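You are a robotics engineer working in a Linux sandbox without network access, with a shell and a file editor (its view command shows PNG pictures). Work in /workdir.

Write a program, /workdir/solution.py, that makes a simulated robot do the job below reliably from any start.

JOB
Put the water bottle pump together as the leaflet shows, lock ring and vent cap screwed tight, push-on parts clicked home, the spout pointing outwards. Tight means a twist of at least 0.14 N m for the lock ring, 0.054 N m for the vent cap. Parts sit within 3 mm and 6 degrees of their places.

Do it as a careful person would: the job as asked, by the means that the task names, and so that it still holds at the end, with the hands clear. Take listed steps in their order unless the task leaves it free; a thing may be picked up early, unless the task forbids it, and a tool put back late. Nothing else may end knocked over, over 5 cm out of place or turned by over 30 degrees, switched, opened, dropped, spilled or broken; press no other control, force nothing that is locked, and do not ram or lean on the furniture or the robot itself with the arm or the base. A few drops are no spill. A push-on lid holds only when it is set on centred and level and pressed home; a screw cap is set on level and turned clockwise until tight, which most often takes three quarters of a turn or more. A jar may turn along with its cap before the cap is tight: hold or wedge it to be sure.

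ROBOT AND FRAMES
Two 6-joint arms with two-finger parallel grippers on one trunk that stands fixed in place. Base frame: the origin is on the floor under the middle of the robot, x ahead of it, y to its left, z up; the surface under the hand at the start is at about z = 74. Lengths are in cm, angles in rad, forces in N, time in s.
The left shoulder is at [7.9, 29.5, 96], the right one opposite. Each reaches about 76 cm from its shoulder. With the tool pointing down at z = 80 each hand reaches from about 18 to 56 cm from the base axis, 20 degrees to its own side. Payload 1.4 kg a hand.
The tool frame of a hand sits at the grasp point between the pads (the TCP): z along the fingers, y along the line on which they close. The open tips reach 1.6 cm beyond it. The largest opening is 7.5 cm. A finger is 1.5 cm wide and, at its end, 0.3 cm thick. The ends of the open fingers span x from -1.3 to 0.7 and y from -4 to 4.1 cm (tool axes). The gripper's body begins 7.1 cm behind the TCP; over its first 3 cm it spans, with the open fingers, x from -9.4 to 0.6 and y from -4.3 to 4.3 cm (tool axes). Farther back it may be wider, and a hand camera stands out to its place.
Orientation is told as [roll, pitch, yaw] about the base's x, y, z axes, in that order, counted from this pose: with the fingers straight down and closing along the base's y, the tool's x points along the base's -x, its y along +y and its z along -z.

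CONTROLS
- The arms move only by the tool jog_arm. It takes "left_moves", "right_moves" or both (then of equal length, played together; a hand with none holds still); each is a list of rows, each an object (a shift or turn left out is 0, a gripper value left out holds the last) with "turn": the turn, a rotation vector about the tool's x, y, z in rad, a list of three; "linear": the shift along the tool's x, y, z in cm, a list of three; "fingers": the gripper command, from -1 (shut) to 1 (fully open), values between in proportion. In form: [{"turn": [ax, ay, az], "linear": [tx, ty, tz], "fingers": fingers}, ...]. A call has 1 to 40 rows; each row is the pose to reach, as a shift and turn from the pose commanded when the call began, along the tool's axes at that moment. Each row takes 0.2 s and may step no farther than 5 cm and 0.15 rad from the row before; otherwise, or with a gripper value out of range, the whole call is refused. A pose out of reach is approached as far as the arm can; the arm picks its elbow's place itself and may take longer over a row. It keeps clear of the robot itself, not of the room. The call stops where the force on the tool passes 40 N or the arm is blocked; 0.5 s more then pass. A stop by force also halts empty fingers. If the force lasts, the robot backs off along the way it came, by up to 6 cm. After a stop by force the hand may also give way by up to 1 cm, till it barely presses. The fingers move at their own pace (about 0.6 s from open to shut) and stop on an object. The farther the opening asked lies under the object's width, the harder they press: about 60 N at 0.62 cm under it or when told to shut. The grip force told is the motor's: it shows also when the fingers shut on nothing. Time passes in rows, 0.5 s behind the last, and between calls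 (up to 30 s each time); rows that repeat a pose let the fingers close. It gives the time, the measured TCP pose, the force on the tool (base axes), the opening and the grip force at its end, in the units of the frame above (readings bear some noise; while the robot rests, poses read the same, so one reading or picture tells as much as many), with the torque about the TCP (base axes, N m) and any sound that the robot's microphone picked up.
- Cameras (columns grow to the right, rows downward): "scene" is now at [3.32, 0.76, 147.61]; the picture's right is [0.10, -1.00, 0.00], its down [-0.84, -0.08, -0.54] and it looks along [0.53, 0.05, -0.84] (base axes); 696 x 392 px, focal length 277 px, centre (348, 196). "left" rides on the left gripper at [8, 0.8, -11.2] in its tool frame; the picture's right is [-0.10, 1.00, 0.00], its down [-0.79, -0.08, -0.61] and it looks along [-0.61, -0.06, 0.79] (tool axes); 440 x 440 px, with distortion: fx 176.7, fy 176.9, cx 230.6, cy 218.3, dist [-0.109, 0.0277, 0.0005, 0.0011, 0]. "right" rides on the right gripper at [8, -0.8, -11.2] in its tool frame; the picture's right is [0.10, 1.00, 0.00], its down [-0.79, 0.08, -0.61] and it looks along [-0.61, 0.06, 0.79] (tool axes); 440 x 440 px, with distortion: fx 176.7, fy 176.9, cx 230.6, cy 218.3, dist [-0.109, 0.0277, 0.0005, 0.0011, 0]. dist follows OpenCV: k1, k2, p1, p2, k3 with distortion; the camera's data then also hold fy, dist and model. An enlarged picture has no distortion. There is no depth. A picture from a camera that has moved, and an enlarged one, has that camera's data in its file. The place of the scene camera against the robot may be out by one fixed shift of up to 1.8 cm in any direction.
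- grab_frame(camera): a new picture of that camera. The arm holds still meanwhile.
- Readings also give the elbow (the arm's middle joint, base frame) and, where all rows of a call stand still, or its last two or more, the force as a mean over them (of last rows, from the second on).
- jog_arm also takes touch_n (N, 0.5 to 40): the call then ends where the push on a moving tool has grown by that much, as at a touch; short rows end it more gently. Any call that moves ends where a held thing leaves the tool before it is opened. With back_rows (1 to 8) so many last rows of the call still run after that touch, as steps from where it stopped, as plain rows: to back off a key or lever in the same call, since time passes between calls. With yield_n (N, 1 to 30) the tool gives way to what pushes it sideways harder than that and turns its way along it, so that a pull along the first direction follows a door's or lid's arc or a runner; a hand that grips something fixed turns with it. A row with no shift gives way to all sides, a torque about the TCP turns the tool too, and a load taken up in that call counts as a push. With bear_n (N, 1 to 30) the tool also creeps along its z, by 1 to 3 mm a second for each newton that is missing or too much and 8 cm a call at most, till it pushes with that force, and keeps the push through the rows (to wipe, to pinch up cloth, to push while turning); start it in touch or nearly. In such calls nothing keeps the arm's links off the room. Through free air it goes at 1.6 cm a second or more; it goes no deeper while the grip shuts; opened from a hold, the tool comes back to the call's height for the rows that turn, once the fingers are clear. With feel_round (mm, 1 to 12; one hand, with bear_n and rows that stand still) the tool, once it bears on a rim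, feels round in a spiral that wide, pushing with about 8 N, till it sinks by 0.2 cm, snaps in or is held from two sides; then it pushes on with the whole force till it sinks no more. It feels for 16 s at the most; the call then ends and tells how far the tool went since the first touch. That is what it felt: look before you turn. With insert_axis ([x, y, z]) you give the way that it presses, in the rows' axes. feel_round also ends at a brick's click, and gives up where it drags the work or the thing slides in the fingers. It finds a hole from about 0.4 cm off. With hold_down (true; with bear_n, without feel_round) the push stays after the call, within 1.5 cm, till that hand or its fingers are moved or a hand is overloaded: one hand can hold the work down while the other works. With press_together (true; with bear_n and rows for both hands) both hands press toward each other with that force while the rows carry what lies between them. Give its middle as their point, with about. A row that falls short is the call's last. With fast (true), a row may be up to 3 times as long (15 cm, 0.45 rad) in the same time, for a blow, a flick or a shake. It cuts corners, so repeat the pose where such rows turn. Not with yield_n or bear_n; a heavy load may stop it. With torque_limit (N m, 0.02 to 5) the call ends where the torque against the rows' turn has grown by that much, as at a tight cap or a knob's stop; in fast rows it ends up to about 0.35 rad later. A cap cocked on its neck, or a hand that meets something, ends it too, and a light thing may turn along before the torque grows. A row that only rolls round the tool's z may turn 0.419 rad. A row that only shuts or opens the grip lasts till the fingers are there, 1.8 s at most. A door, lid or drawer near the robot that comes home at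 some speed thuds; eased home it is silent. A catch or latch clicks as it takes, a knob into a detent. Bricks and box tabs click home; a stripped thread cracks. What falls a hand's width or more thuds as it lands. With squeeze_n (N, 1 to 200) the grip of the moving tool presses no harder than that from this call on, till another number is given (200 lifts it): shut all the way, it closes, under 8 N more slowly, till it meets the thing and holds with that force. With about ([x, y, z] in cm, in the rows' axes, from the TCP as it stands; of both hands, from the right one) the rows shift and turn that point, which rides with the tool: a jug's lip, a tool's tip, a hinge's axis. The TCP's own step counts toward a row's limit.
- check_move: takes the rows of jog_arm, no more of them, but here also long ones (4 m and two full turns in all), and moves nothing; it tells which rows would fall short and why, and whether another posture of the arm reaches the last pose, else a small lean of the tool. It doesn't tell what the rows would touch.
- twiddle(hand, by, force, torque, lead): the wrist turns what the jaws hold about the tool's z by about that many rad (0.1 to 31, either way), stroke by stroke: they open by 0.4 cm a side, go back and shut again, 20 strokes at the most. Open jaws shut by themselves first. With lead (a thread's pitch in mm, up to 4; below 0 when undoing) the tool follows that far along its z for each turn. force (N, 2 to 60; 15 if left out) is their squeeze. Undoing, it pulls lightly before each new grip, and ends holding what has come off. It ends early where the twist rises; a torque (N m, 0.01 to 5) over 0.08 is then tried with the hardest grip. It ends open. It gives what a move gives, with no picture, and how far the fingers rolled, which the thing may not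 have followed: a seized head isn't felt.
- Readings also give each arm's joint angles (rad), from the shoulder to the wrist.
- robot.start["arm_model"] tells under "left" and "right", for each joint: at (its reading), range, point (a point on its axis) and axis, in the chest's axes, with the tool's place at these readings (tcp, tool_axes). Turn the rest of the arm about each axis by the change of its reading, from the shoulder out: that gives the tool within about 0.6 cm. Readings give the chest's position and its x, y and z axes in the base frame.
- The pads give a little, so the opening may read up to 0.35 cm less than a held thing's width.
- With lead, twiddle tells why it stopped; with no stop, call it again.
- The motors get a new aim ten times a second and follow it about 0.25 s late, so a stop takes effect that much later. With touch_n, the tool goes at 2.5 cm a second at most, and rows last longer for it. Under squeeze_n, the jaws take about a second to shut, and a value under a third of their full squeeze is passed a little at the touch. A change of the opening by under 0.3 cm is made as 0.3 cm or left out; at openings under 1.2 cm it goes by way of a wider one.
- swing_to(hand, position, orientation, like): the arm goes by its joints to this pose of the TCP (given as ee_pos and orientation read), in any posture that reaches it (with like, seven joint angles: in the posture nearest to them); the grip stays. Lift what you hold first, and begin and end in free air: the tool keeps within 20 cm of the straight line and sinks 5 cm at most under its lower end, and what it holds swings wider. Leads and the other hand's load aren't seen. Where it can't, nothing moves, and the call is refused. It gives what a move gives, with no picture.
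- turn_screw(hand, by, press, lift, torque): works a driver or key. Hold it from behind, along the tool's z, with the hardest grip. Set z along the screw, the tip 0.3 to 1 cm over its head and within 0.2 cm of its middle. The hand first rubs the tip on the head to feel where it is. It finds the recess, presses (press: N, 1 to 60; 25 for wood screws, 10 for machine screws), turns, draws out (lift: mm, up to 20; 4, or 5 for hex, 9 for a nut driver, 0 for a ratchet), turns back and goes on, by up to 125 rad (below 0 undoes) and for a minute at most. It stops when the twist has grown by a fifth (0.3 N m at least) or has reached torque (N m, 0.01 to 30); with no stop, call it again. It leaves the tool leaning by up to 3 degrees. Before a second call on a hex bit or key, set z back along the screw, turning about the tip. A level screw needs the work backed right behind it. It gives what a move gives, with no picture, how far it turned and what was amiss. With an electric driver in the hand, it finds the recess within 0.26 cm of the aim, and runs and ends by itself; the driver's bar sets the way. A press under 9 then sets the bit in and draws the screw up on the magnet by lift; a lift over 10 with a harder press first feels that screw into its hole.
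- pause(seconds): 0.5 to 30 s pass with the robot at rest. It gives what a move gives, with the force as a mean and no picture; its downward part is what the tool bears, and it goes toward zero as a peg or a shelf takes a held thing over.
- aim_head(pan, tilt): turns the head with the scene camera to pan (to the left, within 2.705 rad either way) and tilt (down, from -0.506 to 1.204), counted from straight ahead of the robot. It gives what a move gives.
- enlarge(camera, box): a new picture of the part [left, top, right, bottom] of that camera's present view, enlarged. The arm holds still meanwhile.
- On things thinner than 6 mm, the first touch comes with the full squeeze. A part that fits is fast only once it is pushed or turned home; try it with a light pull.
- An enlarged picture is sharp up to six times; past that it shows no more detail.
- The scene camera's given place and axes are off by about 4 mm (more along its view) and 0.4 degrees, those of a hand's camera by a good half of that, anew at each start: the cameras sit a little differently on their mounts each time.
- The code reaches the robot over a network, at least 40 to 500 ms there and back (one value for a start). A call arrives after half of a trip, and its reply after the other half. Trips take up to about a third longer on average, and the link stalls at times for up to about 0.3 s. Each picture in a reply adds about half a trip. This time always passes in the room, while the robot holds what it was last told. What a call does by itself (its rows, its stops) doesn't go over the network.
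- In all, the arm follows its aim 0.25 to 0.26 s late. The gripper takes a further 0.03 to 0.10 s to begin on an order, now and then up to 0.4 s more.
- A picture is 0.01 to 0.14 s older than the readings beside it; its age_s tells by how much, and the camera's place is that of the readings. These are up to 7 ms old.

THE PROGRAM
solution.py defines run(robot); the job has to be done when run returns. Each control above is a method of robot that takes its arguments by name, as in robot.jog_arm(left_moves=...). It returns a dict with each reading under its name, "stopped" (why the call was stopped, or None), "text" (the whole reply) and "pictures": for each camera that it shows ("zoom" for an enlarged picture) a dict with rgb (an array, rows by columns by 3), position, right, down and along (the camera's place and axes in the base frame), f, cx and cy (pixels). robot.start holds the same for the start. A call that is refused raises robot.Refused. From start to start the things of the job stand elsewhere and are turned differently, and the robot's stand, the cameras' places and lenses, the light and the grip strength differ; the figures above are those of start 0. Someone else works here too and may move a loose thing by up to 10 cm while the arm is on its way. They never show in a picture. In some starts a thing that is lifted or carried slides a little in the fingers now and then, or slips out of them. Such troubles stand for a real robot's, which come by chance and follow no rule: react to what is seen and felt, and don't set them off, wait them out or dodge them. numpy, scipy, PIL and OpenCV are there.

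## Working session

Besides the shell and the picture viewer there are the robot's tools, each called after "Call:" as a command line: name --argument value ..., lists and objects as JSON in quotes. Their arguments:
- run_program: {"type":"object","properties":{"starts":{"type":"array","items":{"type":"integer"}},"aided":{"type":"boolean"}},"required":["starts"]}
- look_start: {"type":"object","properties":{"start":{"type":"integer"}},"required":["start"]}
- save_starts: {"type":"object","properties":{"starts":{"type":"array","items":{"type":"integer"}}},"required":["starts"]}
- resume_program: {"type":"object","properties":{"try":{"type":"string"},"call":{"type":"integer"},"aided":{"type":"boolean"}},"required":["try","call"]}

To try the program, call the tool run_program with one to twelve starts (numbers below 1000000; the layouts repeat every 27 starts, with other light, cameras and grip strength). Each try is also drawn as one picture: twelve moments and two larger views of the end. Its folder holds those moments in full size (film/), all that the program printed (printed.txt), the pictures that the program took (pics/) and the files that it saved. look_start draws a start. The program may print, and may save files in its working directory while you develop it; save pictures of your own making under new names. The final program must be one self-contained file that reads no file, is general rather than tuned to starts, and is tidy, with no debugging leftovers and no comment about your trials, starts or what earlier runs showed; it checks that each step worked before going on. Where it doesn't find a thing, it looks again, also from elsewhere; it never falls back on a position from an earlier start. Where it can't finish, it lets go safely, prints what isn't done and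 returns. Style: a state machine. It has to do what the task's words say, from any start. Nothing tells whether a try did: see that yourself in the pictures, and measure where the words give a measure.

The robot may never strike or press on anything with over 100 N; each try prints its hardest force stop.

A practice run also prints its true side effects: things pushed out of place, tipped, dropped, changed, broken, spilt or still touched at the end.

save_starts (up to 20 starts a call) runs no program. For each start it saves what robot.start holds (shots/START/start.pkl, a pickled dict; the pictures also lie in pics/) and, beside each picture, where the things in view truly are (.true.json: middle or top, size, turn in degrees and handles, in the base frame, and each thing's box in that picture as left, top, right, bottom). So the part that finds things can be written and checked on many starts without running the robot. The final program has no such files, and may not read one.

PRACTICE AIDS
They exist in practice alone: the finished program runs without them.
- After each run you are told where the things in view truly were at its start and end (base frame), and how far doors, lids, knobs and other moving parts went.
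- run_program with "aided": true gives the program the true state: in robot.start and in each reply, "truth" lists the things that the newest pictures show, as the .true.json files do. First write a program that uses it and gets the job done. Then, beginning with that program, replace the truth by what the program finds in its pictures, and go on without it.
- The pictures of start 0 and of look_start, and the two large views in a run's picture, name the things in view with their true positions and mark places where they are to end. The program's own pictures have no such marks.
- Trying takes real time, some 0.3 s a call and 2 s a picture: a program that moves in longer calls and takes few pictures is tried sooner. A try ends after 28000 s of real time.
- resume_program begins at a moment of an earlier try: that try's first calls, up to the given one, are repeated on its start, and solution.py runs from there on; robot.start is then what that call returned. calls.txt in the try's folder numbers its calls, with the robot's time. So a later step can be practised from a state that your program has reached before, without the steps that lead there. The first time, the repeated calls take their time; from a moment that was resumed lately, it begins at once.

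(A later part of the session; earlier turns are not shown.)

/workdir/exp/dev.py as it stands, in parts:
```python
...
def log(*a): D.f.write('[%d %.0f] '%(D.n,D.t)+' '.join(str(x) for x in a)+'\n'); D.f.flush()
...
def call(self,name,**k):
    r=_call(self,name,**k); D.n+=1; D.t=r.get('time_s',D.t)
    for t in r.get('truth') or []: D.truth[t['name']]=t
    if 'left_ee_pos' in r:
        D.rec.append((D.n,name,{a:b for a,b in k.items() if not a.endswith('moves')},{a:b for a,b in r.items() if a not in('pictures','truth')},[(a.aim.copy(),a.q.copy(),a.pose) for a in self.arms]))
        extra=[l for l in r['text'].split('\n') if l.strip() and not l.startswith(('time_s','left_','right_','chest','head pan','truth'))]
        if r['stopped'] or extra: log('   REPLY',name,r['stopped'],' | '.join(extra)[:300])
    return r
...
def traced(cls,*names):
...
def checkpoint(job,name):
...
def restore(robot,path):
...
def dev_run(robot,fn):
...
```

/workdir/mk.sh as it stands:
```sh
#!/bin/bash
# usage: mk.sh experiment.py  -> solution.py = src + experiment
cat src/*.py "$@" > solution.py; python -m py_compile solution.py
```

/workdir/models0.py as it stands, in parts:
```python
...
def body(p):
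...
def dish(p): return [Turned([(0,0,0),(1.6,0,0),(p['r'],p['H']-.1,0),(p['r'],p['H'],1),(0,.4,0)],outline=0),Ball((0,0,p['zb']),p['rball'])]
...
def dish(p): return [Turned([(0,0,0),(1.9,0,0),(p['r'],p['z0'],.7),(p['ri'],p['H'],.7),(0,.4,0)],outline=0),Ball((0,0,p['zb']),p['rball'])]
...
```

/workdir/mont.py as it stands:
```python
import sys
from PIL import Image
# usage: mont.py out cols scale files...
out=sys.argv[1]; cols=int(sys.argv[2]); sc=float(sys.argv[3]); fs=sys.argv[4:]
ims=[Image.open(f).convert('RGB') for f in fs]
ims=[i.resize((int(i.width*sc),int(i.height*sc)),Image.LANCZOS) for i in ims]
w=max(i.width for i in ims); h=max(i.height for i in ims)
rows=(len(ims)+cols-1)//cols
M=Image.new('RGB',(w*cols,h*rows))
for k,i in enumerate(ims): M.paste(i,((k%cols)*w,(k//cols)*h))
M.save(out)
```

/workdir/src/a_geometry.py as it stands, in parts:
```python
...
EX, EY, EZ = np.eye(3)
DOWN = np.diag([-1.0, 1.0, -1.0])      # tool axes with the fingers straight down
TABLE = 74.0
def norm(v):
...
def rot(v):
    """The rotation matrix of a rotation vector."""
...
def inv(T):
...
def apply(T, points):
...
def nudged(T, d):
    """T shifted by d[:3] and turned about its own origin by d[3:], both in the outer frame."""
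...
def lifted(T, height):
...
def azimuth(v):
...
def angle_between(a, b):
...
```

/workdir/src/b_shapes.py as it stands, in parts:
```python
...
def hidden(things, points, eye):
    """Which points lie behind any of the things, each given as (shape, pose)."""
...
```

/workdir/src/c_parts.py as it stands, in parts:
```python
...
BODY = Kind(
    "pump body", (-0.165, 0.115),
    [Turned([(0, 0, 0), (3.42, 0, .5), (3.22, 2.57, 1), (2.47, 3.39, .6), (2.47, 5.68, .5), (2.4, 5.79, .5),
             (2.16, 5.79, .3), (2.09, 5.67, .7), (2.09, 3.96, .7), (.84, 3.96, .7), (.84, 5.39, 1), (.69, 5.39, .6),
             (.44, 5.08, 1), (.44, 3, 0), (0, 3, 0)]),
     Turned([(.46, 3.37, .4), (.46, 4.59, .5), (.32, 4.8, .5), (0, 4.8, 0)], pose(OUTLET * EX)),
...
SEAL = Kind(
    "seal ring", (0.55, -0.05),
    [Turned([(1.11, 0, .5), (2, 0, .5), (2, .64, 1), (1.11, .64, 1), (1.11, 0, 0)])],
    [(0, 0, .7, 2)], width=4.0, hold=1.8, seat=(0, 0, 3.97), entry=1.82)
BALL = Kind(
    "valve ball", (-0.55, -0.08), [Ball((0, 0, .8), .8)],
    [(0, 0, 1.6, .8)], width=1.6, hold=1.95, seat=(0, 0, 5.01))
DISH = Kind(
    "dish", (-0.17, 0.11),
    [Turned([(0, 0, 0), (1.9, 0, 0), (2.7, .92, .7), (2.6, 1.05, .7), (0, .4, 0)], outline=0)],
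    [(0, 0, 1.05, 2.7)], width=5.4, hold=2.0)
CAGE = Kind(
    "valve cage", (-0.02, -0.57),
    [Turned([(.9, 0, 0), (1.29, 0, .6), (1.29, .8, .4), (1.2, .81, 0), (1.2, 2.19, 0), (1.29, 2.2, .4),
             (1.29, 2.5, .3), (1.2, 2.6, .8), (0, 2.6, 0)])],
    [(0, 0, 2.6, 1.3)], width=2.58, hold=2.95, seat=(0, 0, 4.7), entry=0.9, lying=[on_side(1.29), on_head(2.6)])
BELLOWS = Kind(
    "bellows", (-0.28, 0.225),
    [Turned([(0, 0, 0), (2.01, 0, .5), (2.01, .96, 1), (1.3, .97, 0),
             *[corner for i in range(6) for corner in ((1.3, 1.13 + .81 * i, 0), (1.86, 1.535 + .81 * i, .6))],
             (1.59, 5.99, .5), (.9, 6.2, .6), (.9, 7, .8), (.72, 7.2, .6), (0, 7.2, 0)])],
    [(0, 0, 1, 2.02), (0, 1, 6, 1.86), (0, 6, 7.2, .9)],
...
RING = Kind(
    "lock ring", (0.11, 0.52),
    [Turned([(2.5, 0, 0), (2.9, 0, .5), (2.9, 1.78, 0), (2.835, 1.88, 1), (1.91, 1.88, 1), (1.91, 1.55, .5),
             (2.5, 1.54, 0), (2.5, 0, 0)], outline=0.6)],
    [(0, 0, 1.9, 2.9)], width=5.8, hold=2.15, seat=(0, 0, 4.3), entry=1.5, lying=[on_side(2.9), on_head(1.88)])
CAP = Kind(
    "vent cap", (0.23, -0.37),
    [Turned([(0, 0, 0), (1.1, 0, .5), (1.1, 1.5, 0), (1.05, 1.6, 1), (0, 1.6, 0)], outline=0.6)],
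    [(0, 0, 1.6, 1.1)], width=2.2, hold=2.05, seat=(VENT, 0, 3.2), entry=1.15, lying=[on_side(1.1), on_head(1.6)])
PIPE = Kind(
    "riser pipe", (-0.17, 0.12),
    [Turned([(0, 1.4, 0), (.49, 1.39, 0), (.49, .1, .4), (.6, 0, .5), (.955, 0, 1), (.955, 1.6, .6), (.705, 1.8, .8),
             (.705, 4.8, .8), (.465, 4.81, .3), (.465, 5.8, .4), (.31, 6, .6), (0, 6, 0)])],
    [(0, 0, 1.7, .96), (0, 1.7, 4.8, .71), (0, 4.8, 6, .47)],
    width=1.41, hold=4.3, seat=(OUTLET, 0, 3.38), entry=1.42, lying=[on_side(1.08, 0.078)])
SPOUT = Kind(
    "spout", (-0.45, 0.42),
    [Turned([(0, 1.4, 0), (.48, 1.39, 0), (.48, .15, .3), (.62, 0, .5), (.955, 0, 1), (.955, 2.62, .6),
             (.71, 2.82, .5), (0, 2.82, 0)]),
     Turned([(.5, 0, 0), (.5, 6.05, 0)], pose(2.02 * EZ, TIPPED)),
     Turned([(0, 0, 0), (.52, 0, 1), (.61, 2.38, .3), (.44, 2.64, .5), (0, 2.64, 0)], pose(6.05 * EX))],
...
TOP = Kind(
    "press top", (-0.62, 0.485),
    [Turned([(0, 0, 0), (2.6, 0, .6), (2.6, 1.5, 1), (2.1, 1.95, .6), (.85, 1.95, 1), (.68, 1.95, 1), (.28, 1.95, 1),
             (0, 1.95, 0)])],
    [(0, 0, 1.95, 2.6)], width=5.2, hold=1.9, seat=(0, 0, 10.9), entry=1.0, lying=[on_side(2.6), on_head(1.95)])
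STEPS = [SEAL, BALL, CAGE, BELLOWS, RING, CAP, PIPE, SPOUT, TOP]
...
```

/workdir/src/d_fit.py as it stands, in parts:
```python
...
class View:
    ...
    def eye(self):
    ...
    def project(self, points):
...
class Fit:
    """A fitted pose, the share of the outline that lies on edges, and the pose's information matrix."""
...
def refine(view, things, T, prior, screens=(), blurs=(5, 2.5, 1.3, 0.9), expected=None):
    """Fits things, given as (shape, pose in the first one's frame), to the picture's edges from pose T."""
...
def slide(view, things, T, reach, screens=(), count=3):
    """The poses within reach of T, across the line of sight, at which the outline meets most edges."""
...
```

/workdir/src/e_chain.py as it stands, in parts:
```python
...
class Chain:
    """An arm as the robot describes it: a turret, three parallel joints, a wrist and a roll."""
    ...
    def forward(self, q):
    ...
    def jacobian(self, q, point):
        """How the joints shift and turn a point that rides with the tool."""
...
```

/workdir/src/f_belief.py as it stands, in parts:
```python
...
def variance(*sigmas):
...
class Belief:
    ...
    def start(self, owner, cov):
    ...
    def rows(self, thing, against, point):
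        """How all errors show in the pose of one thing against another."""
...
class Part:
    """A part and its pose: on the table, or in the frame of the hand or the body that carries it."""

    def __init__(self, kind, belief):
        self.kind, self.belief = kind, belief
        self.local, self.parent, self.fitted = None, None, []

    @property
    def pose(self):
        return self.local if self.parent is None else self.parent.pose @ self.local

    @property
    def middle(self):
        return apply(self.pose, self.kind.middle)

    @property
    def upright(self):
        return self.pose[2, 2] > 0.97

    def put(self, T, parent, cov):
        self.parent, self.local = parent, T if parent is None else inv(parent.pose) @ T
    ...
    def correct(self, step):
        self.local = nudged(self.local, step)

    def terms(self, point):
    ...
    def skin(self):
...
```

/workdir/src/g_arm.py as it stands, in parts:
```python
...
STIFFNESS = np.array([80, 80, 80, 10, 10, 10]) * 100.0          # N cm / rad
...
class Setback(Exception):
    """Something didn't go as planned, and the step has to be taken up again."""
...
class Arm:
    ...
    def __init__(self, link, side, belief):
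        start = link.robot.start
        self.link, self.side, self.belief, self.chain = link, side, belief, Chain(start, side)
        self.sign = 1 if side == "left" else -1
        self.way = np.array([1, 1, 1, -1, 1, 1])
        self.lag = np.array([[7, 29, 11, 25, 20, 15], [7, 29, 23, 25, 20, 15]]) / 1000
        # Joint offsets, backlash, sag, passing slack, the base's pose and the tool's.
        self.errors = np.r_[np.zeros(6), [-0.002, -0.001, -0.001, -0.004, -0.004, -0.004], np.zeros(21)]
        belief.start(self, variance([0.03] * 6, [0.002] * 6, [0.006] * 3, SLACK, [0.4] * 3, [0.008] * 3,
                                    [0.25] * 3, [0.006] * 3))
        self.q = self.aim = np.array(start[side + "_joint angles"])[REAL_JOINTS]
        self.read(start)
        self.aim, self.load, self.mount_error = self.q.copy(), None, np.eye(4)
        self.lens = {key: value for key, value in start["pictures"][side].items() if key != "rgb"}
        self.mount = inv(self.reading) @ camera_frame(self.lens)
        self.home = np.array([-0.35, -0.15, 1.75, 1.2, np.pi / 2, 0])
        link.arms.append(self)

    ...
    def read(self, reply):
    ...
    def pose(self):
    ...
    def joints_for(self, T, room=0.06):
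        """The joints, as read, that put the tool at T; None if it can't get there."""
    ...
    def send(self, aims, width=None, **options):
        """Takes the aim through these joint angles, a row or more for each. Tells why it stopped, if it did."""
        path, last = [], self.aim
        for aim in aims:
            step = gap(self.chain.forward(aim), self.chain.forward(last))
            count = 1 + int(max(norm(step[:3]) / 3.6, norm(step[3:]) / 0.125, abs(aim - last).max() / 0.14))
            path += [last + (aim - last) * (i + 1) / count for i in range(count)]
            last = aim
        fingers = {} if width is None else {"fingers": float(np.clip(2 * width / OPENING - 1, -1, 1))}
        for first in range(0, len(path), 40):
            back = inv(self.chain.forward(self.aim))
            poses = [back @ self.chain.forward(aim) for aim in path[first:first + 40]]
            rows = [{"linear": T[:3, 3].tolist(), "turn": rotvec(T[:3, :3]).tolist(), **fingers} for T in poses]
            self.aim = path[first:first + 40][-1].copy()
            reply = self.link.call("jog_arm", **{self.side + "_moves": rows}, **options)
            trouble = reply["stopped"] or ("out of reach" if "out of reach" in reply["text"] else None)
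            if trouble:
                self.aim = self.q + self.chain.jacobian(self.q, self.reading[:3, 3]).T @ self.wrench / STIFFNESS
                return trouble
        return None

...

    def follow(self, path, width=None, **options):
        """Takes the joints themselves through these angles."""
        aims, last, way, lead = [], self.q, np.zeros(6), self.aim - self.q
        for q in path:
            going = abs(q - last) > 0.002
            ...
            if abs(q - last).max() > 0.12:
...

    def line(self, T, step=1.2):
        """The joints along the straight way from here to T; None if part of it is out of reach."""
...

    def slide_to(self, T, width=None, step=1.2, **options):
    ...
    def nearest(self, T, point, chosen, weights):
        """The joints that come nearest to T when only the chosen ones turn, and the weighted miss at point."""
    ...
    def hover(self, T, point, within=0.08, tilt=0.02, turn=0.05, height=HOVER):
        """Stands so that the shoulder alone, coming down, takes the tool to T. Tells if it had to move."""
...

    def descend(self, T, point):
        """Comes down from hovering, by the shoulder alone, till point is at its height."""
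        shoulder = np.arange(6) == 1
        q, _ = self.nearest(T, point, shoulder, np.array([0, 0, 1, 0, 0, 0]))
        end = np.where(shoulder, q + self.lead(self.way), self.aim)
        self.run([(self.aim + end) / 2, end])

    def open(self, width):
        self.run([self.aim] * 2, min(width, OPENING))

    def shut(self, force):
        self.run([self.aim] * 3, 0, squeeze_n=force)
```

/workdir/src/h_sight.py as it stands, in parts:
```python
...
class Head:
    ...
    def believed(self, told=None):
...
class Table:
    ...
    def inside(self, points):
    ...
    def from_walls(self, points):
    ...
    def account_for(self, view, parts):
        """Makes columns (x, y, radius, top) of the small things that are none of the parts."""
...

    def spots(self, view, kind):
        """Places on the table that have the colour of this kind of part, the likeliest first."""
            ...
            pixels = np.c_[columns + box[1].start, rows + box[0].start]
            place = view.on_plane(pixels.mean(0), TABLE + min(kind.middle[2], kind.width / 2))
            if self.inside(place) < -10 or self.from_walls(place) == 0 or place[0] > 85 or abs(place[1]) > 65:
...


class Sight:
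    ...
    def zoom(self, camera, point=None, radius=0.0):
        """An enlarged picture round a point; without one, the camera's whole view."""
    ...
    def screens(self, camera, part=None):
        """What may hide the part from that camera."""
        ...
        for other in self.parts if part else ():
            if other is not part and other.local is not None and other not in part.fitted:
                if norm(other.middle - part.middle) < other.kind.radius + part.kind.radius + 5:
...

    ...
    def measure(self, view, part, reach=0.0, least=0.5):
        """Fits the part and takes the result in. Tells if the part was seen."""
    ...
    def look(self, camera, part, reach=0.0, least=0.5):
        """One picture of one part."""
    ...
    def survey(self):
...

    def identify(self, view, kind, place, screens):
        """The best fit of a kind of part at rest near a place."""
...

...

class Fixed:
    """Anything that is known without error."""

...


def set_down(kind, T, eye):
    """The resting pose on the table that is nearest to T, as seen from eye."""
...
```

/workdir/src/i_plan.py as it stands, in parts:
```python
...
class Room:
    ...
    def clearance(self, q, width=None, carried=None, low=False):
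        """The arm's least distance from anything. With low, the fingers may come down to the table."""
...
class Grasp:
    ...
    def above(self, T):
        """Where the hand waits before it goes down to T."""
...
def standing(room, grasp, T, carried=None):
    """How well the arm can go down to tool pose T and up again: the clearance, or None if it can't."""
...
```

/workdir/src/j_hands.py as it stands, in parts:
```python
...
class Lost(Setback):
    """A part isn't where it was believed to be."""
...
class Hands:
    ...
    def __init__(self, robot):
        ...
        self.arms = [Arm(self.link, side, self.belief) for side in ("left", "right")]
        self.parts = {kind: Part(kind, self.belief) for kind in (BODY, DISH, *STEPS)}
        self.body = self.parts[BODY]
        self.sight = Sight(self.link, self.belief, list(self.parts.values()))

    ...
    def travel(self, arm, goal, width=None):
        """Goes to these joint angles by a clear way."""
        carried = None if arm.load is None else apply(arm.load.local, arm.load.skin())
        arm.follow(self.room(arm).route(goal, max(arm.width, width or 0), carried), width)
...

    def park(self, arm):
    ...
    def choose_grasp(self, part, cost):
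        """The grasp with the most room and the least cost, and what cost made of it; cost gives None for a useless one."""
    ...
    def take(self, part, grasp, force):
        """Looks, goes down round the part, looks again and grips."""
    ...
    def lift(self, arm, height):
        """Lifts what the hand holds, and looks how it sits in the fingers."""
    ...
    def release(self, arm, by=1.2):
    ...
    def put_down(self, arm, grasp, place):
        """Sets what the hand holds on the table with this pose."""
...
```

View /workdir/tmp/m.png

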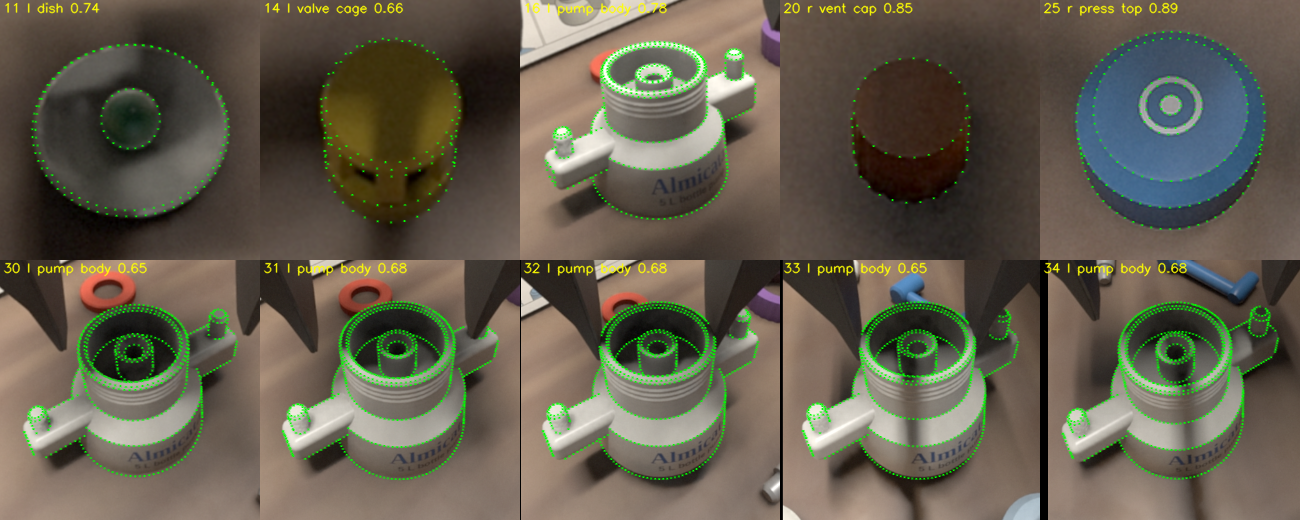

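View /workdir/start0/pics/000_scene.png

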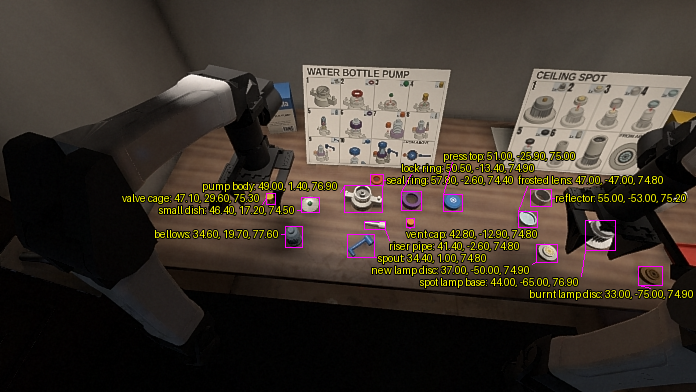

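```bash
cd /workdir && ls runs/001_start0/pics runs/003_start0/pics | head -60; cat lib.py | head -30; cat > tmp/chk.py <<'E'
from lib import *
import pickle
np.set_printoptions(precision=1,suppress=True,linewidth=200)
rec=pickle.load(open('runs/011_start0/rec.pkl','rb'))
st=pickle.load(open('shots/0/start.pkl','rb'))
ch=Chain(st,'left')
A=[];B=[]
for n,name,k,r,arms in rec:
    aim,q,T=arms[0]
    w=np.r_[r['left_ft_force'],100*np.array(r['left_ft_torque'])]
    tau=ch.jacobian(q,np.array(r['left_ee_pos'])).T@w
    print(n,(aim-q)*1000,tau/STIFFNESS*1000,r['left_width'])
print(rec[-3][3]['text'])
E
python tmp/chk.py
```

```text
runs/001_start0/pics:
000_left.json
000_left.png
000_right.json
000_right.png
000_scene.json
000_scene.png
001_zoom.json
001_zoom.png
002_zoom.json
002_zoom.png
003_zoom.json
003_zoom.png
004_zoom.json
004_zoom.png
005_zoom.json
005_zoom.png
006_zoom.json
006_zoom.png
007_zoom.json
007_zoom.png
008_zoom.json
008_zoom.png
009_zoom.json
009_zoom.png

runs/003_start0/pics:
000_left.json
000_left.png
000_right.json
000_right.png
000_scene.json
000_scene.png
003_zoom.json
003_zoom.png
006_zoom.json
006_zoom.png
008_zoom.json
008_zoom.png
010_zoom.json
010_zoom.png
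037_left.json
037_left.png
038_zoom.json
038_zoom.png
040_left.json
040_left.png
041_zoom.json
041_zoom.png
044_left.json
044_left.png
045_zoom.json
045_zoom.png
import glob,pickle,sys,os,json
for _f in sorted(glob.glob('/workdir/src/*.py')):
    exec(compile(open(_f).read(),_f,'exec'))
np.set_printoptions(precision=3,suppress=True,linewidth=200)
def draw(view,things,screens=(),sc=2,flip=True,crop=False,gain=1.0,col=(0,255,0),base=None):
    im=cv2.resize(view.rgb[:,:,::-1],None,fx=sc,fy=sc,interpolation=cv2.INTER_CUBIC)
    if gain!=1: im=(255*(im/255.)**(1/gain)).astype(np.uint8)
    groups=things if things and isinstance(things[0],list) else [things]
    pts=[]
    for g,c in zip(groups,[col,(255,255,0),(0,0,255),(255,0,255)]):
        if not g: continue
        L=Outline(view,g,screens)
        for u in L.pixels:
            cv2.circle(im,tuple(((u+.5)*sc*16-8).round().astype(int).tolist()),14,c,-1,cv2.LINE_AA,4); pts.append((u+.5)*sc)
    if crop and pts:
        pts=np.array(pts); c=(pts.min(0)+pts.max(0))/2; w=(pts.max(0)-pts.min(0)).max()/2+15
        M=np.array([[1,0,w-c[0]],[0,1,w-c[1]]])*crop/(2*w); im=cv2.warpAffine(im,M,(crop,crop),flags=cv2.INTER_AREA)
    return np.ascontiguousarray(im[::-1,::-1] if flip else im)
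def sheet(ims,cols,fn,labels=None):
    h=max(i.shape[0] for i in ims); w=max(i.shape[1] for i in ims)
    M=np.zeros((h*((len(ims)+cols-1)//cols),w*cols,3),np.uint8)
    for k,i in enumerate(ims):
        i=i.copy()
        if labels: cv2.putText(i,str(labels[k]),(4,16),0,.55,(0,255,255),1,cv2.LINE_AA)
        M[k//cols*h:k//cols*h+i.shape[0],k%cols*w:k%cols*w+i.shape[1]]=i
    cv2.imwrite(fn,M)
1 [ 0.8 -0.2  0.2 -0.  -0.  -0.2] [ 0.8  1.6  1.4  1.3 -4.4  3.3] 7.49
3 [ -2.5 -14.2  13.9 -26.3 -19.  -23.1] [   1.7   -8.8  -28.1 -126.3   -5.1   14.2] 7.49
4 [ -2.4 -16.   12.8 -22.4 -14.6 -13.6] [  2.5  -5.2 -16.4 -70.4 -11.5  17. ] 7.49
13 [  0.6  14.5 -26.3 -21.1  18.9 -16.5] [  1.4  17.8  41.  233.7 -11.8   9.1] 7.49
16 [ -8.4  26.2 -29.7  34.   16.9  36.1] [  7.6   9.   34.3 212.8 -24.9 -41.3] 7.49
18 [ -5.3 -35.7 -13.7  20.9 -18.3 -42.6] [   5.8    9.4   -6.3 -101.2  -18.    -4.1] 7.49
20 [  2.  -39.1  27.5 -50.6  21.5  39.4] [   3.6   -3.2  -27.2 -144.   -11.8  -10.6] 7.49
22 [ -3.9  20.4 -11.3  43.6  15.1 -34.9] [ -3.1  12.2  40.6 265.8 -12.2  37.6] 7.49
24 [  7.1 -32.1  20.8 -41.3  19.5  36.8] [  -4.1   -4.1  -30.1 -165.5    6.8    2.5] 7.49
26 [ -1.6  -6.2 -36.6  43.2 -26.8 -22.3] [  3.1   8.7  15.5  32.1 -16.8  16.6] 7.49
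27 [  0.   -5.9 -34.3  30.7 -18.7 -11.3] [ 1.7  7.9 13.8 30.8 -2.2 11. ] 7.49
30 [  1.5  -5.3 -33.1  30.8 -16.2  -9.9] [ 2.6 10.6 14.9 18.6 -9.  15. ] 7.49
32 [  1.7  -3.6 -32.4  30.4 -15.8  -8.8] [  2.2  13.6  12.4 -23.1  -9.   13.1] 7.49
34 [  2.3  -2.8 -31.4  30.6 -15.5  -8.2] [ 2.7  6.3  8.7  1.6 -8.8 11.8] 7.49
36 [  0.9  -3.5 -30.2  31.1 -16.1  -9.6] [ 2.6  7.4  8.3 -6.6 -9.5  9.1] 7.49
38 [  1.1  -4.3 -27.9  29.6 -16.   -9.4] [  0.1   8.6   6.7 -26.6   0.3   9.7] 7.49
40 [ -5.1  33.5 -42.4 -22.2  17.4   9.1] [  3.8  31.5  52.1 340.3  -9.7 -12.3] 6.68
42 [ -6.9  26.6 -19.8 -31.1  11.6 -14.2] [  6.6  22.5  43.4 307.7 -27.1  11.5] 6.68
43 [  6.6  24.2 -13.1 -30.2  11.  -12.3] [ -0.9  17.4  34.  242.6  -4.5   1. ] 6.68
45 [  8.6  25.6 -14.5 -25.4  10.7 -12.7] [-6.3 -1.5  8.4 92.5  6.   3.3] 6.68
46 [  7.6  38.6 -16.6 -11.4  11.1 -11.7] [ -5.6 -11.3   5.2 106.6   4.7   3.6] 6.68
47 [  6.9  36.5 -16.7 -11.2   9.5 -10.6] [  0.8   2.8  27.5 245.2 -17.7   4. ] 4.87
48 [  6.6 -51.6 -20.4  25.3  10.7  12.9] [-3.3 32.2 18.9 16.1  5.2 -8.5] 4.87
50 [ -8.4 -43.8  22.3 -40.  -21.6 -40.4] [   4.9   -2.8  -29.2 -181.7   -8.6  -21.8] 4.87
52 [  6.5  17.8   9.6 -31.3 -19.2   2.4] [ -1.3 -14.7  -9.6   2.6  18.5  -0.4] 4.87
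53 [  7.8  17.1  10.6 -27.6 -16.4   1.6] [-3.4 -7.9 -1.3 30.4 24.3  1.8] 4.87
54 [  5.8  26.4  10.7 -25.3 -15.3   1.5] [ -9.2 -18.8  -5.1  49.1  31.3   1.7] 4.87
55 [  5.9  26.4   9.1 -20.9 -14.4   1.1] [ -9.1 -12.9  -4.1  28.4  41.8   0.9] 6.65
56 [ -6.  -30.8 -22.   29.1  17.  -17. ] [  4.6  16.6  10.9  -2.3 -34.8  10.6] 6.65
time_s: 70.6
left_ee_pos: [38.24, 9.15, 80.59]
left_orientation: [0.073, -0.246, -1.695]
left_ft_force: [-0.3, 2.6, 5.4]
left_ft_torque: [0.06, 0.2, -0.04]
left_width: 4.87
left_grip_force: 17.6
left_joint angles: [0.593, 0.517, 0.0, 1.88, 0.565, 1.386, -1.075]
left_elbow: [18.51, 21.6, 119.0]
right_ee_pos: [30.86, -39.08, 103.23]
right_orientation: [-0.005, -0.354, -0.346]
right_ft_force: [3.8, -0.1, 3.8]
right_ft_torque: [-0.01, 0.12, -0.09]
right_width: 7.49
right_grip_force: 0.1
right_joint angles: [-0.347, -0.168, 0.0, 1.768, 1.187, 1.574, -0.002]
right_elbow: [3.71, -29.2, 122.01]
left joints allow a turn about the tool's z of: [0.873, -3.316]
chest position: [0.02, 0.02, 95.99]
chest axes: [[1.0, 0.0, 0.0], [0.0, 1.0, 0.0], [0.0, 0.0, 1.0]]
head pan, tilt: [0.002, 1.03]
```

```bash
cd /workdir && python mont.py tmp/m.png 2 1 runs/001_start0/pics/00{1,2,3,4}_zoom.png
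```

```text
(no output)
```

View /workdir/tmp/m.png

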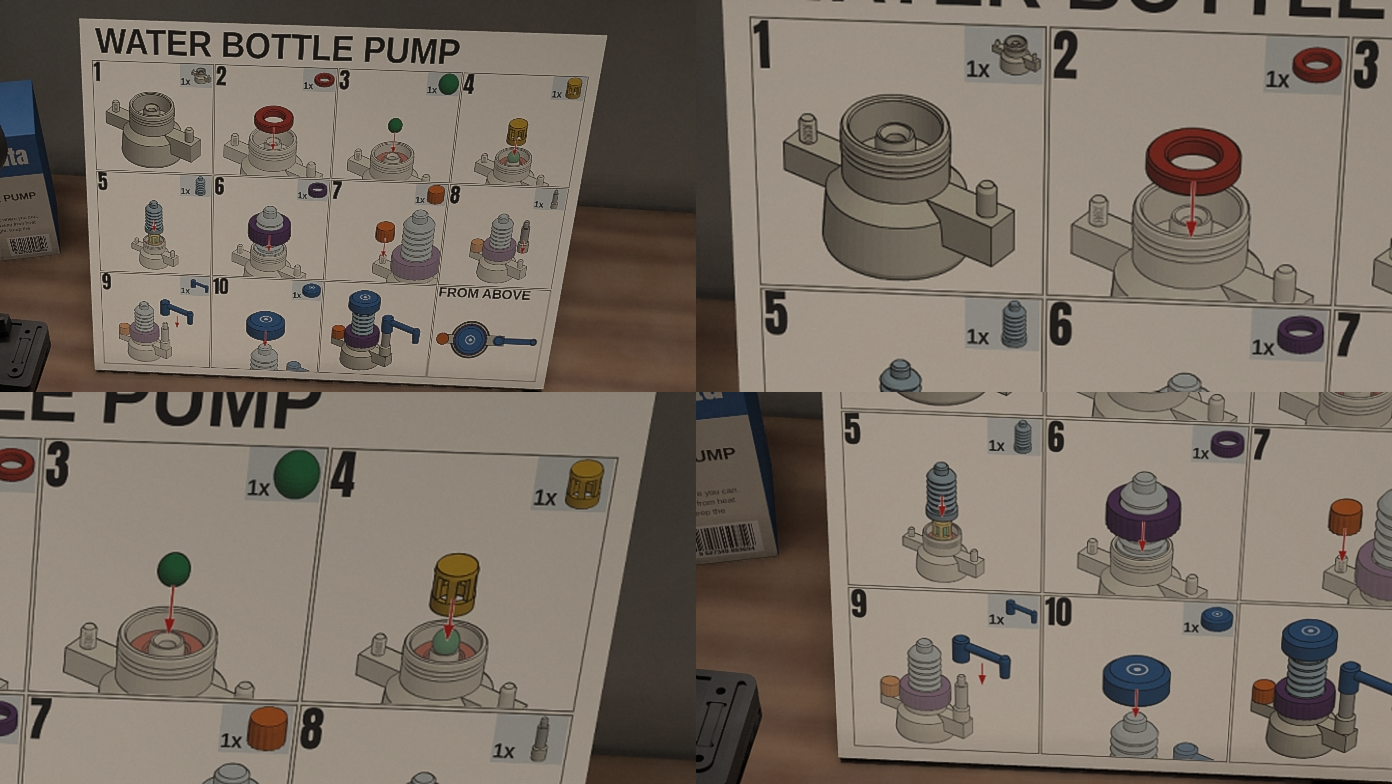

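```bash
cd /workdir && python - <<'E'
import re
s=open('src/g_arm.py').read()
s=s.replace('''        self.aim, self.load, self.mount_error = self.q.copy(), None, np.eye(4)
''','''        self.aim, self.load, self.mount_error = self.q.copy(), None, np.eye(4)
        self.strain, self.aim_known = np.zeros(6), True
''')
s=s.replace('''                self.aim = self.q + self.chain.jacobian(self.q, self.reading[:3, 3]).T @ self.wrench / STIFFNESS
                return trouble
''','''                self.aim, self.aim_known = self.q + self.strain / 2, False
                return trouble
''')
old=s[s.index('    def follow(self'):s.index('    def line(self')]
new='''    def follow(self, path, width=None, strains=None, **options):
        """Takes the joints themselves through these angles; strains are their deflections by a push."""
        aims, last = [], self.q
        lead = np.clip(self.aim - self.q - self.strain, -self.lag[0] - 0.005, self.lag[1] + 0.005)
        for q, strain in zip(path, strains or [np.zeros(6)] * len(path)):
            going = abs(q - last) > 0.002
            lead = np.where(going, self.lead(np.sign(q - last)), lead)
            if abs(q - last).max() > 0.12:
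                aims.append(last + lead + 0.15 * (q - last))
            aims.append(q + lead + strain)
            last, self.strain = q, strain
        self.run(aims, width, **options)

    def strain_for(self, q, point, force, twist=0.0):
        """The deflection of the joints that pushes down at point with force and twists clockwise."""
        return self.chain.jacobian(q + self.errors[:6], point).T @ (0, 0, -force, 0, 0, -100 * twist) / STIFFNESS

    def find_aim(self):
        """After a stop the commanded pose is unknown; a move to an absolute pose, in free air, settles it."""
        if not self.aim_known:
            T = self.chain.forward(self.q)
            self.aim, self.strain = self.q.copy(), np.zeros(6)
            self.link.call("swing_to", hand=self.side, position=T[:3, 3].tolist(), like=np.insert(self.q, 2, 0).tolist(),
                           orientation=Rotation.from_matrix(T[:3, :3] @ DOWN).as_euler("xyz").tolist())
            self.aim_known = True

'''
s=s.replace(old,new)
old=s[s.index('    def descend(self'):s.index('    def open(self')]
new='''    def descend(self, T, point):
        """Comes down from hovering, by the shoulder alone, till point is at its height or touches."""
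        shoulder = np.arange(6) == 1
        q, _ = self.nearest(T, point, shoulder, np.array([0, 0, 1, 0, 0, 0]))
        end = np.where(shoulder, q + np.maximum(self.lead(self.way), 0.026), self.aim)
        self.run([(self.aim + end) / 2, end])
        for _ in range(2):
            if q[1] - self.q[1] > 0.003:
                self.run([self.aim + shoulder * (q[1] - self.q[1] + 0.002)])

    def sink(self, T, point, depth, forces):
        """Goes straight down the line of T by depth, then pushes there with each of these forces in turn."""
        local = apply(inv(T), point)
        top = apply(self.pose, local)[2] - point[2]
        drops = np.linspace(0, depth, 1 + int(np.ceil(depth / 0.3)))[1:] if depth > 0 else [0.0]
        moving, weights = np.isin(range(6), [1, 3]), np.array([1, 1, 3, 0, 0, 0])
        path = [self.nearest(lifted(T, top - d), point + (top - d) * EZ, moving, weights)[0] for d in drops]
        strains = [np.zeros(6)] * len(path) + [self.strain_for(path[-1], point, f) for f in forces]
        if depth <= 0:
            strains[0] = self.strain
        self.follow(path + path[-1:] * len(forces), strains=strains)

'''
s=s.replace(old,new)
open('src/g_arm.py','w').write(s)

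s=open('src/j_hands.py').read()
s=s.replace('''        carried = None if arm.load''','''        arm.find_aim()
        carried = None if arm.load''')
open('src/j_hands.py','w').write(s)
E
cat > src/k_bench.py <<'E'


# ---------------------------------------------------------------- bringing parts to the pump

class Bench(Hands):
    """Decides where things are put, and gets a part into the hand that fits it."""

    def free_spots(self, leave_out):
        """Places on the table, each with its distance from the nearest thing, edge or wall."""
        table = self.sight.table
        spots = np.array([(x, y, TABLE) for x in np.arange(22, 62, 2.0) for y in np.arange(-40, 41, 2.0)])
        columns = self.room(self.arms[0], leave_out).columns
        clear = (cdist(spots[:, :2], columns[:, :2]) - columns[:, 2]).min(1, initial=20.0)
        return spots, np.min([clear, table.inside(spots) - 1, table.from_walls(spots) - 3], axis=0)

    def staging(self, part, taker):
        """Free places, the best first, from which that arm can take the part easily."""
        spots, clear = self.free_spots([part])
        clear -= part.kind.radius
        reach = np.linalg.norm((spots - taker.chain.points[0])[:, :2], axis=1)
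        pump = np.linalg.norm(spots - self.body.pose[:3, 3], axis=1) if part is not self.body else 20.0
        cost = np.maximum(abs(reach - 37) - 5, 0) / 4 + np.maximum(5 - clear, 0) + np.maximum(17 - pump, 0) / 3
        usable = np.flatnonzero((clear > 1.5) & (reach > 25) & (reach < 49) & (pump > 9))
        return [(cost[i], spots[i]) for i in usable[np.argsort(cost[usable])]]

    def placing(self, grasp, part, places):
        """The cost and pose of the best of these places (cost, spot, yaw or None) that the grasp can reach."""
        arm, T = grasp.arm, part.pose
        room, best, tried = self.room(arm, [part], alone=True), (np.inf, None), 0
        held = azimuth((T @ grasp.tool)[:3, 1]) - np.pi / 2
        for cost, spot, yaw in places:
            if cost >= best[0] or tried > 12:
                break
            ahead = azimuth(spot - arm.chain.points[0])
            for turn in [ahead + t - held for t in (0, 0.6, -0.6, 1.2, -1.2)] if yaw is None else [yaw]:
                R = rot(turn * EZ)
                place = pose(spot + R @ (T[:3, 3] - (*part.middle[:2], TABLE)), R @ T[:3, :3])
                if arm.joints_for(grasp.above(place @ grasp.tool), 0.08) is not None:
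                    tried += 1
                    clear = standing(room, grasp, place @ grasp.tool)
                    if clear is not None and cost + 2.5 - clear < best[0]:
                        best = (cost + 2.5 - clear, place)
        return None if best[1] is None else best

    def move(self, part, places, force):
        """Carries a part to one of these places. Tells if there was a way."""
        grasp, place = self.choose_grasp(part, lambda grasp: self.placing(grasp, part, places))
        if grasp is None:
            return False
        self.take(part, grasp, force)
        self.lift(grasp.arm, 4)
        self.put_down(grasp.arm, grasp, place)
        return True

    def approaches(self, arm, kind, tool):
        """The cost and the part's seated pose for each way in which the arm, holding it so, can fit it."""
        room = self.room(arm, [self.body, self.parts[kind]], alone=True)
        seat, found = self.body.pose @ kind.seat, []
        for turn in np.arange(24) * np.pi / 12 if kind.round else [0]:
            place = seat @ pose(R=rot(turn * EZ))
            down, up = (arm.joints_for(lifted(place, h) @ tool, 0.1) for h in (0, kind.entry + 4))
            if down is not None and up is not None:
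                clear = min(2.5, *(room.clearance(q, kind.width + 1.5) for q in (down, up)))
                if clear > 0.5:
                    found.append((2.5 - clear + 0.5 * abs(down[5]) + 3 * abs(down[4] - np.pi / 2), place))
        return sorted(found, key=lambda f: f[0])

    def fetch(self, part, arm, force):
        """Takes the part so that this arm can fit it, or else brings it nearer. Tells if the arm holds it."""
        def cost(grasp):
            if grasp.arm is not arm or grasp.slant > 0.25 or not part.upright:
                return None
            return next(iter(self.approaches(arm, part.kind, grasp.tool)), None)

        grasp, _ = self.choose_grasp(part, cost)
        if grasp is not None:
            self.take(part, grasp, force)
            self.lift(arm, 4)
            return True
        if not self.move(part, [(cost, spot, None) for cost, spot in self.staging(part, arm)], force):
            raise Setback(f"no way to bring the {part.kind.name}")
        return False

    def look_at_both(self, camera, part):
        seen = self.sight.look(camera, self.body, least=0.45)
        return self.sight.look(camera, part, least=0.45) and seen

    def line_up(self, arm, part, height):
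        """Brings the part over its seat and lands it at this height above it. Returns the part's turn on the seat."""
        ways = self.approaches(arm, part.kind, inv(part.local))
        if not ways:
            raise Setback(f"the {part.kind.name} can't be fitted as it is held")
        turn = inv(self.body.pose) @ ways[0][1]

        def tool(above):
            return lifted(self.body.pose @ turn, above) @ inv(part.local)

        self.travel(arm, arm.joints_for(tool(height + 4), 0.03))
        if not self.look_at_both(arm, part):
            raise Lost(self.body)
        arm.slide_to(tool(height + 1.4))
        for attempt in range(4):
            point = (tool(height) @ part.local)[:3, 3]
            if not arm.hover(tool(height), point, within=0.05 + 0.02 * attempt, tilt=0.02) and attempt:
                break
            if not self.look_at_both(arm, part):
                raise Lost(self.body)
            if attempt == 0:
                self.look_at_both(self.sight.head, part)
        arm.descend(tool(height), point)
        return turn
E
cat > exp/e3.py <<'E'

traced(Bench,'move','fetch','line_up')
def rel(H,part):
    T=inv(H.body.pose@part.kind.seat)@part.pose
    return '%s off seat %s tilt %.1f'%(part.kind.name,T[:3,3],np.degrees(angle_between(T[:3,2],EZ)))
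def seat(H,arm,part):
    T=part.pose; H.release(arm,1.0); arm.slide_to(lifted(arm.pose,3.5))
    part.put(H.body.pose@part.kind.seat,H.body,variance([.1,.1,.3],[.05]*3))
    H.look_at_both(arm,part); log(rel(H,part)); H.body.fitted.append(part)
def main(robot):
    H=restore(robot,'/workdir/runs/011_start0/cp_body.pkl'); H.__class__=Bench; S=H.sight; L,R=H.arms
    for a in H.arms: a.strain=np.zeros(6); a.aim_known=True
    L.aim_known=False
    p=H.parts[SEAL]
    for i in range(3):
        if H.fetch(p,L,4): break
    checkpoint(H,'seal')
    H.line_up(L,p,SEAL.entry-.2); H.look_at_both(L,p); log(rel(H,p)); seat(H,L,p); checkpoint(H,'sealin')
    p=H.parts[BALL]; H.fetch(p,L,8); H.line_up(L,p,0); H.look_at_both(L,p); log(rel(H,p)); seat(H,L,p); checkpoint(H,'ballin')
    p=H.parts[CAGE]; H.fetch(p,L,20); H.line_up(L,p,.6); H.look_at_both(L,p); log(rel(H,p)); checkpoint(H,'cageon')
    T=L.pose; pt=p.pose[:3,3]
    L.sink(T,pt,.8,[]); H.look_at_both(L,p); log(rel(H,p),L.wrench.round())
    for f in (5,10,15,20): L.sink(T,pt,0,[f,f]); H.look_at_both(L,p); log(f,rel(H,p),L.wrench.round())
    L.sink(T,pt,0,[10,0]); seat(H,L,p); checkpoint(H,'cagein')
def run(robot): dev_run(robot,main)
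E
./mk.sh exp/dev.py exp/e3.py
```

```text
(no output)
```

Call:
resume_program --try "011_start0" --call 57 --aided true

```text
start 0: the program ran to its end; ended at 83 s after 7 calls; force stops 0; side effects: none; picture: runs/012_start0/film.png
truly, at the start (base frame, cm): pump body middle [49.0, 1.4, 76.9], turned -98.0 degrees; seal ring middle [57.8, -2.6, 74.4], turned -31.0 degrees; valve ball middle [46.4, 17.2, 75.2], turned -120.0 degrees; bellows middle [34.6, 19.7, 77.6], turned 105.0 degrees; valve cage middle [47.1, 29.6, 75.3], turned 165.0 degrees; lock ring middle [50.5, -13.4, 74.9], turned 114.0 degrees; vent cap middle [42.8, -12.9, 74.8], turned 132.0 degrees; riser pipe middle [41.4, -2.6, 74.8], turned 158.0 degrees; spout middle [34.4, 1.0, 74.8], turned 129.0 degrees; press top middle [51.0, -25.9, 75.0], turned -49.0 degrees; new lamp disc middle [37.0, -50.0, 74.9], turned -90.0 degrees; small dish middle [46.4, 17.2, 74.5], turned -120.0 degrees; frosted lens middle [47.0, -47.0, 74.8], turned -90.0 degrees; spot lamp base middle [44.0, -65.0, 76.9], turned -90.0 degrees; reflector middle [55.0, -53.0, 75.2], turned -90.0 degrees; burnt lamp disc middle [33.0, -75.0, 74.9], turned -90.0 degrees
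truly, at the end (base frame, cm): pump body middle [38.4, 10.8, 76.9], turned -161.0 degrees; seal ring middle [58.5, -10.8, 74.4], turned -34.0 degrees; valve ball middle [46.4, 17.2, 75.2], turned -120.0 degrees; bellows middle [34.6, 19.7, 77.6], turned 105.0 degrees; valve cage middle [47.1, 29.6, 75.3], turned 165.0 degrees; lock ring middle [50.5, -13.4, 74.9], turned 114.0 degrees; vent cap middle [42.8, -12.9, 74.8], turned 132.0 degrees; riser pipe middle [41.4, -2.6, 74.8], turned 158.0 degrees; spout middle [34.4, 1.0, 74.8], turned 129.0 degrees; press top middle [51.0, -25.9, 75.0], turned -49.0 degrees; leaflet middle [72.5, 0.3, 87.3], turned -88.0 degrees; small dish middle [46.4, 17.2, 74.5], turned -120.0 degrees; new lamp disc middle [37.0, -50.0, 74.9], turned -90.0 degrees; frosted lens middle [47.0, -47.0, 74.8], turned -90.0 degrees; reflector middle [55.0, -53.0, 75.2], turned -90.0 degrees; spot lamp base middle [44.0, -65.0, 76.9], turned -90.0 degrees
EXC self,*a,**k)
  File "solution.py", line 1593, in move
    self.take(part, grasp, force)
    ~~~~~~~~~^^^^^^^^^^^^^^^^^^^^
  File "solution.py", line 1696, in g
    return fn(self,*a,**k)
  File "solution.py", line 1499, in take
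    raise Lost(sign)
<run_path>.Lost: the seal ring is not where it was
```

```bash
cd /workdir && python - <<'E'
s=open('src/h_sight.py').read()
old=s[s.index('    def identify(self'):s.index('class Fixed:')]
new='''    def identify(self, view, part, place, screens):
        """The best fit of a part at rest near a place."""
        view.frame = view.camera.believed(view.told)
        kind, shapes, best = part.kind, part.shapes(), Fit(None, 0.0, 0, None)
        H = self.belief.rows(Fixed, view.camera, place)
        doubt = H @ self.belief.cov @ H.T
        rests = [np.eye(4), *kind.lying]
        for rest in rests[::-1] if kind in (PIPE, SPOUT) else rests:
            level = abs(rest[2, 2]) > 0.97
            prior = np.linalg.inv(doubt + variance(2, 2, 0.03, [0.003 if level else 0.02] * 2, 0.3))
            tries = []
            for yaw in [0] if kind.round and level else np.arange(16) * np.pi / 8:
                T = pose(R=rot(yaw * EZ)) @ rest
                T[:3, 3] += np.r_[place[:2] - apply(T, kind.middle)[:2], TABLE]
                for start in slide(view, shapes, T, 2.0 + len(part.fitted) / 4, count=2 if kind.round and level else 1):
                    tries.append(refine(view, shapes, start, prior, blurs=(7, 3.5)))
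            for rough in sorted(tries, key=lambda f: -f.score)[:4]:
                fit = refine(view, shapes, rough.T, prior, screens, blurs=(3, 1.5, 1, 0.9))
                best = fit if fit.score > best.score and fit.count > 30 else best
            if best.score > 0.68 and kind is not SPOUT:
                break
        return best

    def close_up(self, camera, place, radius, views):
        """An enlarged picture that shows this place: one of the views, or a new one."""
        for view in views:
            if view.inside(view.project(place), radius / norm(place - view.eye) * view.f):
                return view
        views.append(self.zoom(camera, place, max(9.0, radius + 1)))
        return views[-1]

    def search(self, part, whole, views):
        """Looks for a part by its colours and its outline. Tells if it was found."""
        taken = [p for p in self.parts if p.local is not None and p.parent is None and p is not part]
        sought = [(part.kind, 0.0)] + [(p.kind, p.local[2, 3]) for p in part.fitted if p.kind in (BALL, RING)]
        spots = [place for kind, raised in sought[::-1] for place in self.table.spots(whole, kind, raised)
                 if all(norm((p.middle - place)[:2]) > p.kind.across / 2 + 0.3 for p in taken)]
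        best, best_view = Fit(None, 0.52, 0, None), None
        for place in spots[:5]:
            view = self.close_up(whole.camera, place, part.kind.radius + 1.5 + len(part.fitted) / 2, views)
            fit = self.identify(view, part, place, self.screens(whole.camera))
            best, best_view = (fit, view) if fit.score > best.score else (best, best_view)
            if best.score > 0.68:
                break
        if best_view is not None:
            part.rest(set_down(part.kind, best.T, best_view.eye), within=2.0)
            self.measure(best_view, part)
        return best_view is not None

    def find(self):
        """Checks with the scene camera where the loose parts are, and searches for those that aren't there."""
        whole, views = self.survey(), []
        loose = [p for p in self.parts if p.parent is None]
        for part in loose:
            if part.local is not None:
                points = apply(part.pose, part.skin())
                if hidden(self.screens(self.head, part), points, whole.eye).mean() < 0.4:
                    view = self.close_up(self.head, points.mean(0), np.ptp(points, axis=0).max() / 2 + 0.5, views)
                    if not self.measure(view, part, least=0.6):
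                        part.local = None
        for part in loose:
            if part.local is None:
                self.search(part, whole, views)
        self.table.account_for(whole, [p for p in loose if p.local is not None])


'''
s=s.replace(old,new)
s=s.replace("def spots(self, view, kind):","def spots(self, view, kind, raised):")
s=s.replace("TABLE + min(kind.middle[2], kind.width / 2))","TABLE + raised + min(kind.middle[2], kind.width / 2))")
s=s.replace("if other is not part and other.local is not None and other not in part.fitted:","if other is not part and other.known and other not in part.fitted:")
open('src/h_sight.py','w').write(s)

s=open('src/f_belief.py').read()
s=s.replace('''    @property
    def middle(self):''','''    @property
    def known(self):
        return self.local is not None and getattr(self.parent, "known", True)

    @property
    def middle(self):''')
s=s.replace('''        self.local = nudged(self.local, step)
''','''        if self.local is not None:
            self.local = nudged(self.local, step)
''')
open('src/f_belief.py','w').write(s)

s=open('src/j_hands.py').read()
s=s.replace("for kind in (BODY, DISH, *STEPS)}","for kind in (SEAL, DISH, BALL, CAGE, RING, CAP, TOP, SPOUT, BELLOWS, BODY, PIPE)}")
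s=s.replace('''        self.body = self.parts[BODY]
''','''        self.body, dish, ball = self.parts[BODY], self.parts[DISH], self.parts[BALL]
        ball.local, ball.parent, dish.fitted = pose(0.4 * EZ), dish, [ball]
        self.belief.start(ball, variance([0.03] * 3, [0.01] * 3))
''')
open('src/j_hands.py','w').write(s)
E
cat > exp/e3.py <<'E'

traced(Bench,'move','fetch','line_up')
def rel(H,part):
    T=inv(H.body.pose@part.kind.seat)@part.pose
    return '%s off seat %s tilt %.1f'%(part.kind.name,T[:3,3],np.degrees(angle_between(T[:3,2],EZ)))
def seat(H,arm,part):
    T=part.pose; H.release(arm,1.0); arm.slide_to(lifted(arm.pose,3.5))
    part.put(H.body.pose@part.kind.seat,H.body,variance([.1,.1,.3],[.05]*3))
    H.look_at_both(arm,part); log(rel(H,part)); H.body.fitted.append(part)
def get(H,p,arm,f):
    for i in range(5):
        try:
            if H.fetch(p,arm,f): return
        except Setback as e:
            log('SETBACK',e)
            for a in H.arms: H.park(a)
            H.sight.find()
    raise Exception('not got')
def main(robot):
    H=restore(robot,'/workdir/runs/011_start0/cp_body.pkl'); H.__class__=Bench; S=H.sight; L,R=H.arms
    for a in H.arms: a.strain=np.zeros(6); a.aim_known=True
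    L.aim_known=False
    p=H.parts[SEAL]; get(H,p,L,4)
    checkpoint(H,'seal')
    H.line_up(L,p,SEAL.entry-.2); H.look_at_both(L,p); log(rel(H,p)); seat(H,L,p); checkpoint(H,'sealin')
    p=H.parts[BALL]; get(H,p,L,8); H.line_up(L,p,0); H.look_at_both(L,p); log(rel(H,p)); seat(H,L,p); checkpoint(H,'ballin')
    p=H.parts[CAGE]; get(H,p,L,20); H.line_up(L,p,.6); H.look_at_both(L,p); log(rel(H,p)); checkpoint(H,'cageon')
    T=L.pose; pt=p.pose[:3,3]
    L.sink(T,pt,.8,[]); H.look_at_both(L,p); log(rel(H,p),L.wrench.round())
    for f in (5,10,15,20): L.sink(T,pt,0,[f,f]); H.look_at_both(L,p); log(f,rel(H,p),L.wrench.round())
    L.sink(T,pt,0,[10,0]); seat(H,L,p); checkpoint(H,'cagein')
def run(robot): dev_run(robot,main)
E
sed -i "s/l.startswith(('time_s','left_','right_',/l.startswith(('time_s','left_','right_','left joints','right joints',/" exp/dev.py
./mk.sh exp/dev.py exp/e3.py
```

```text
(no output)
```

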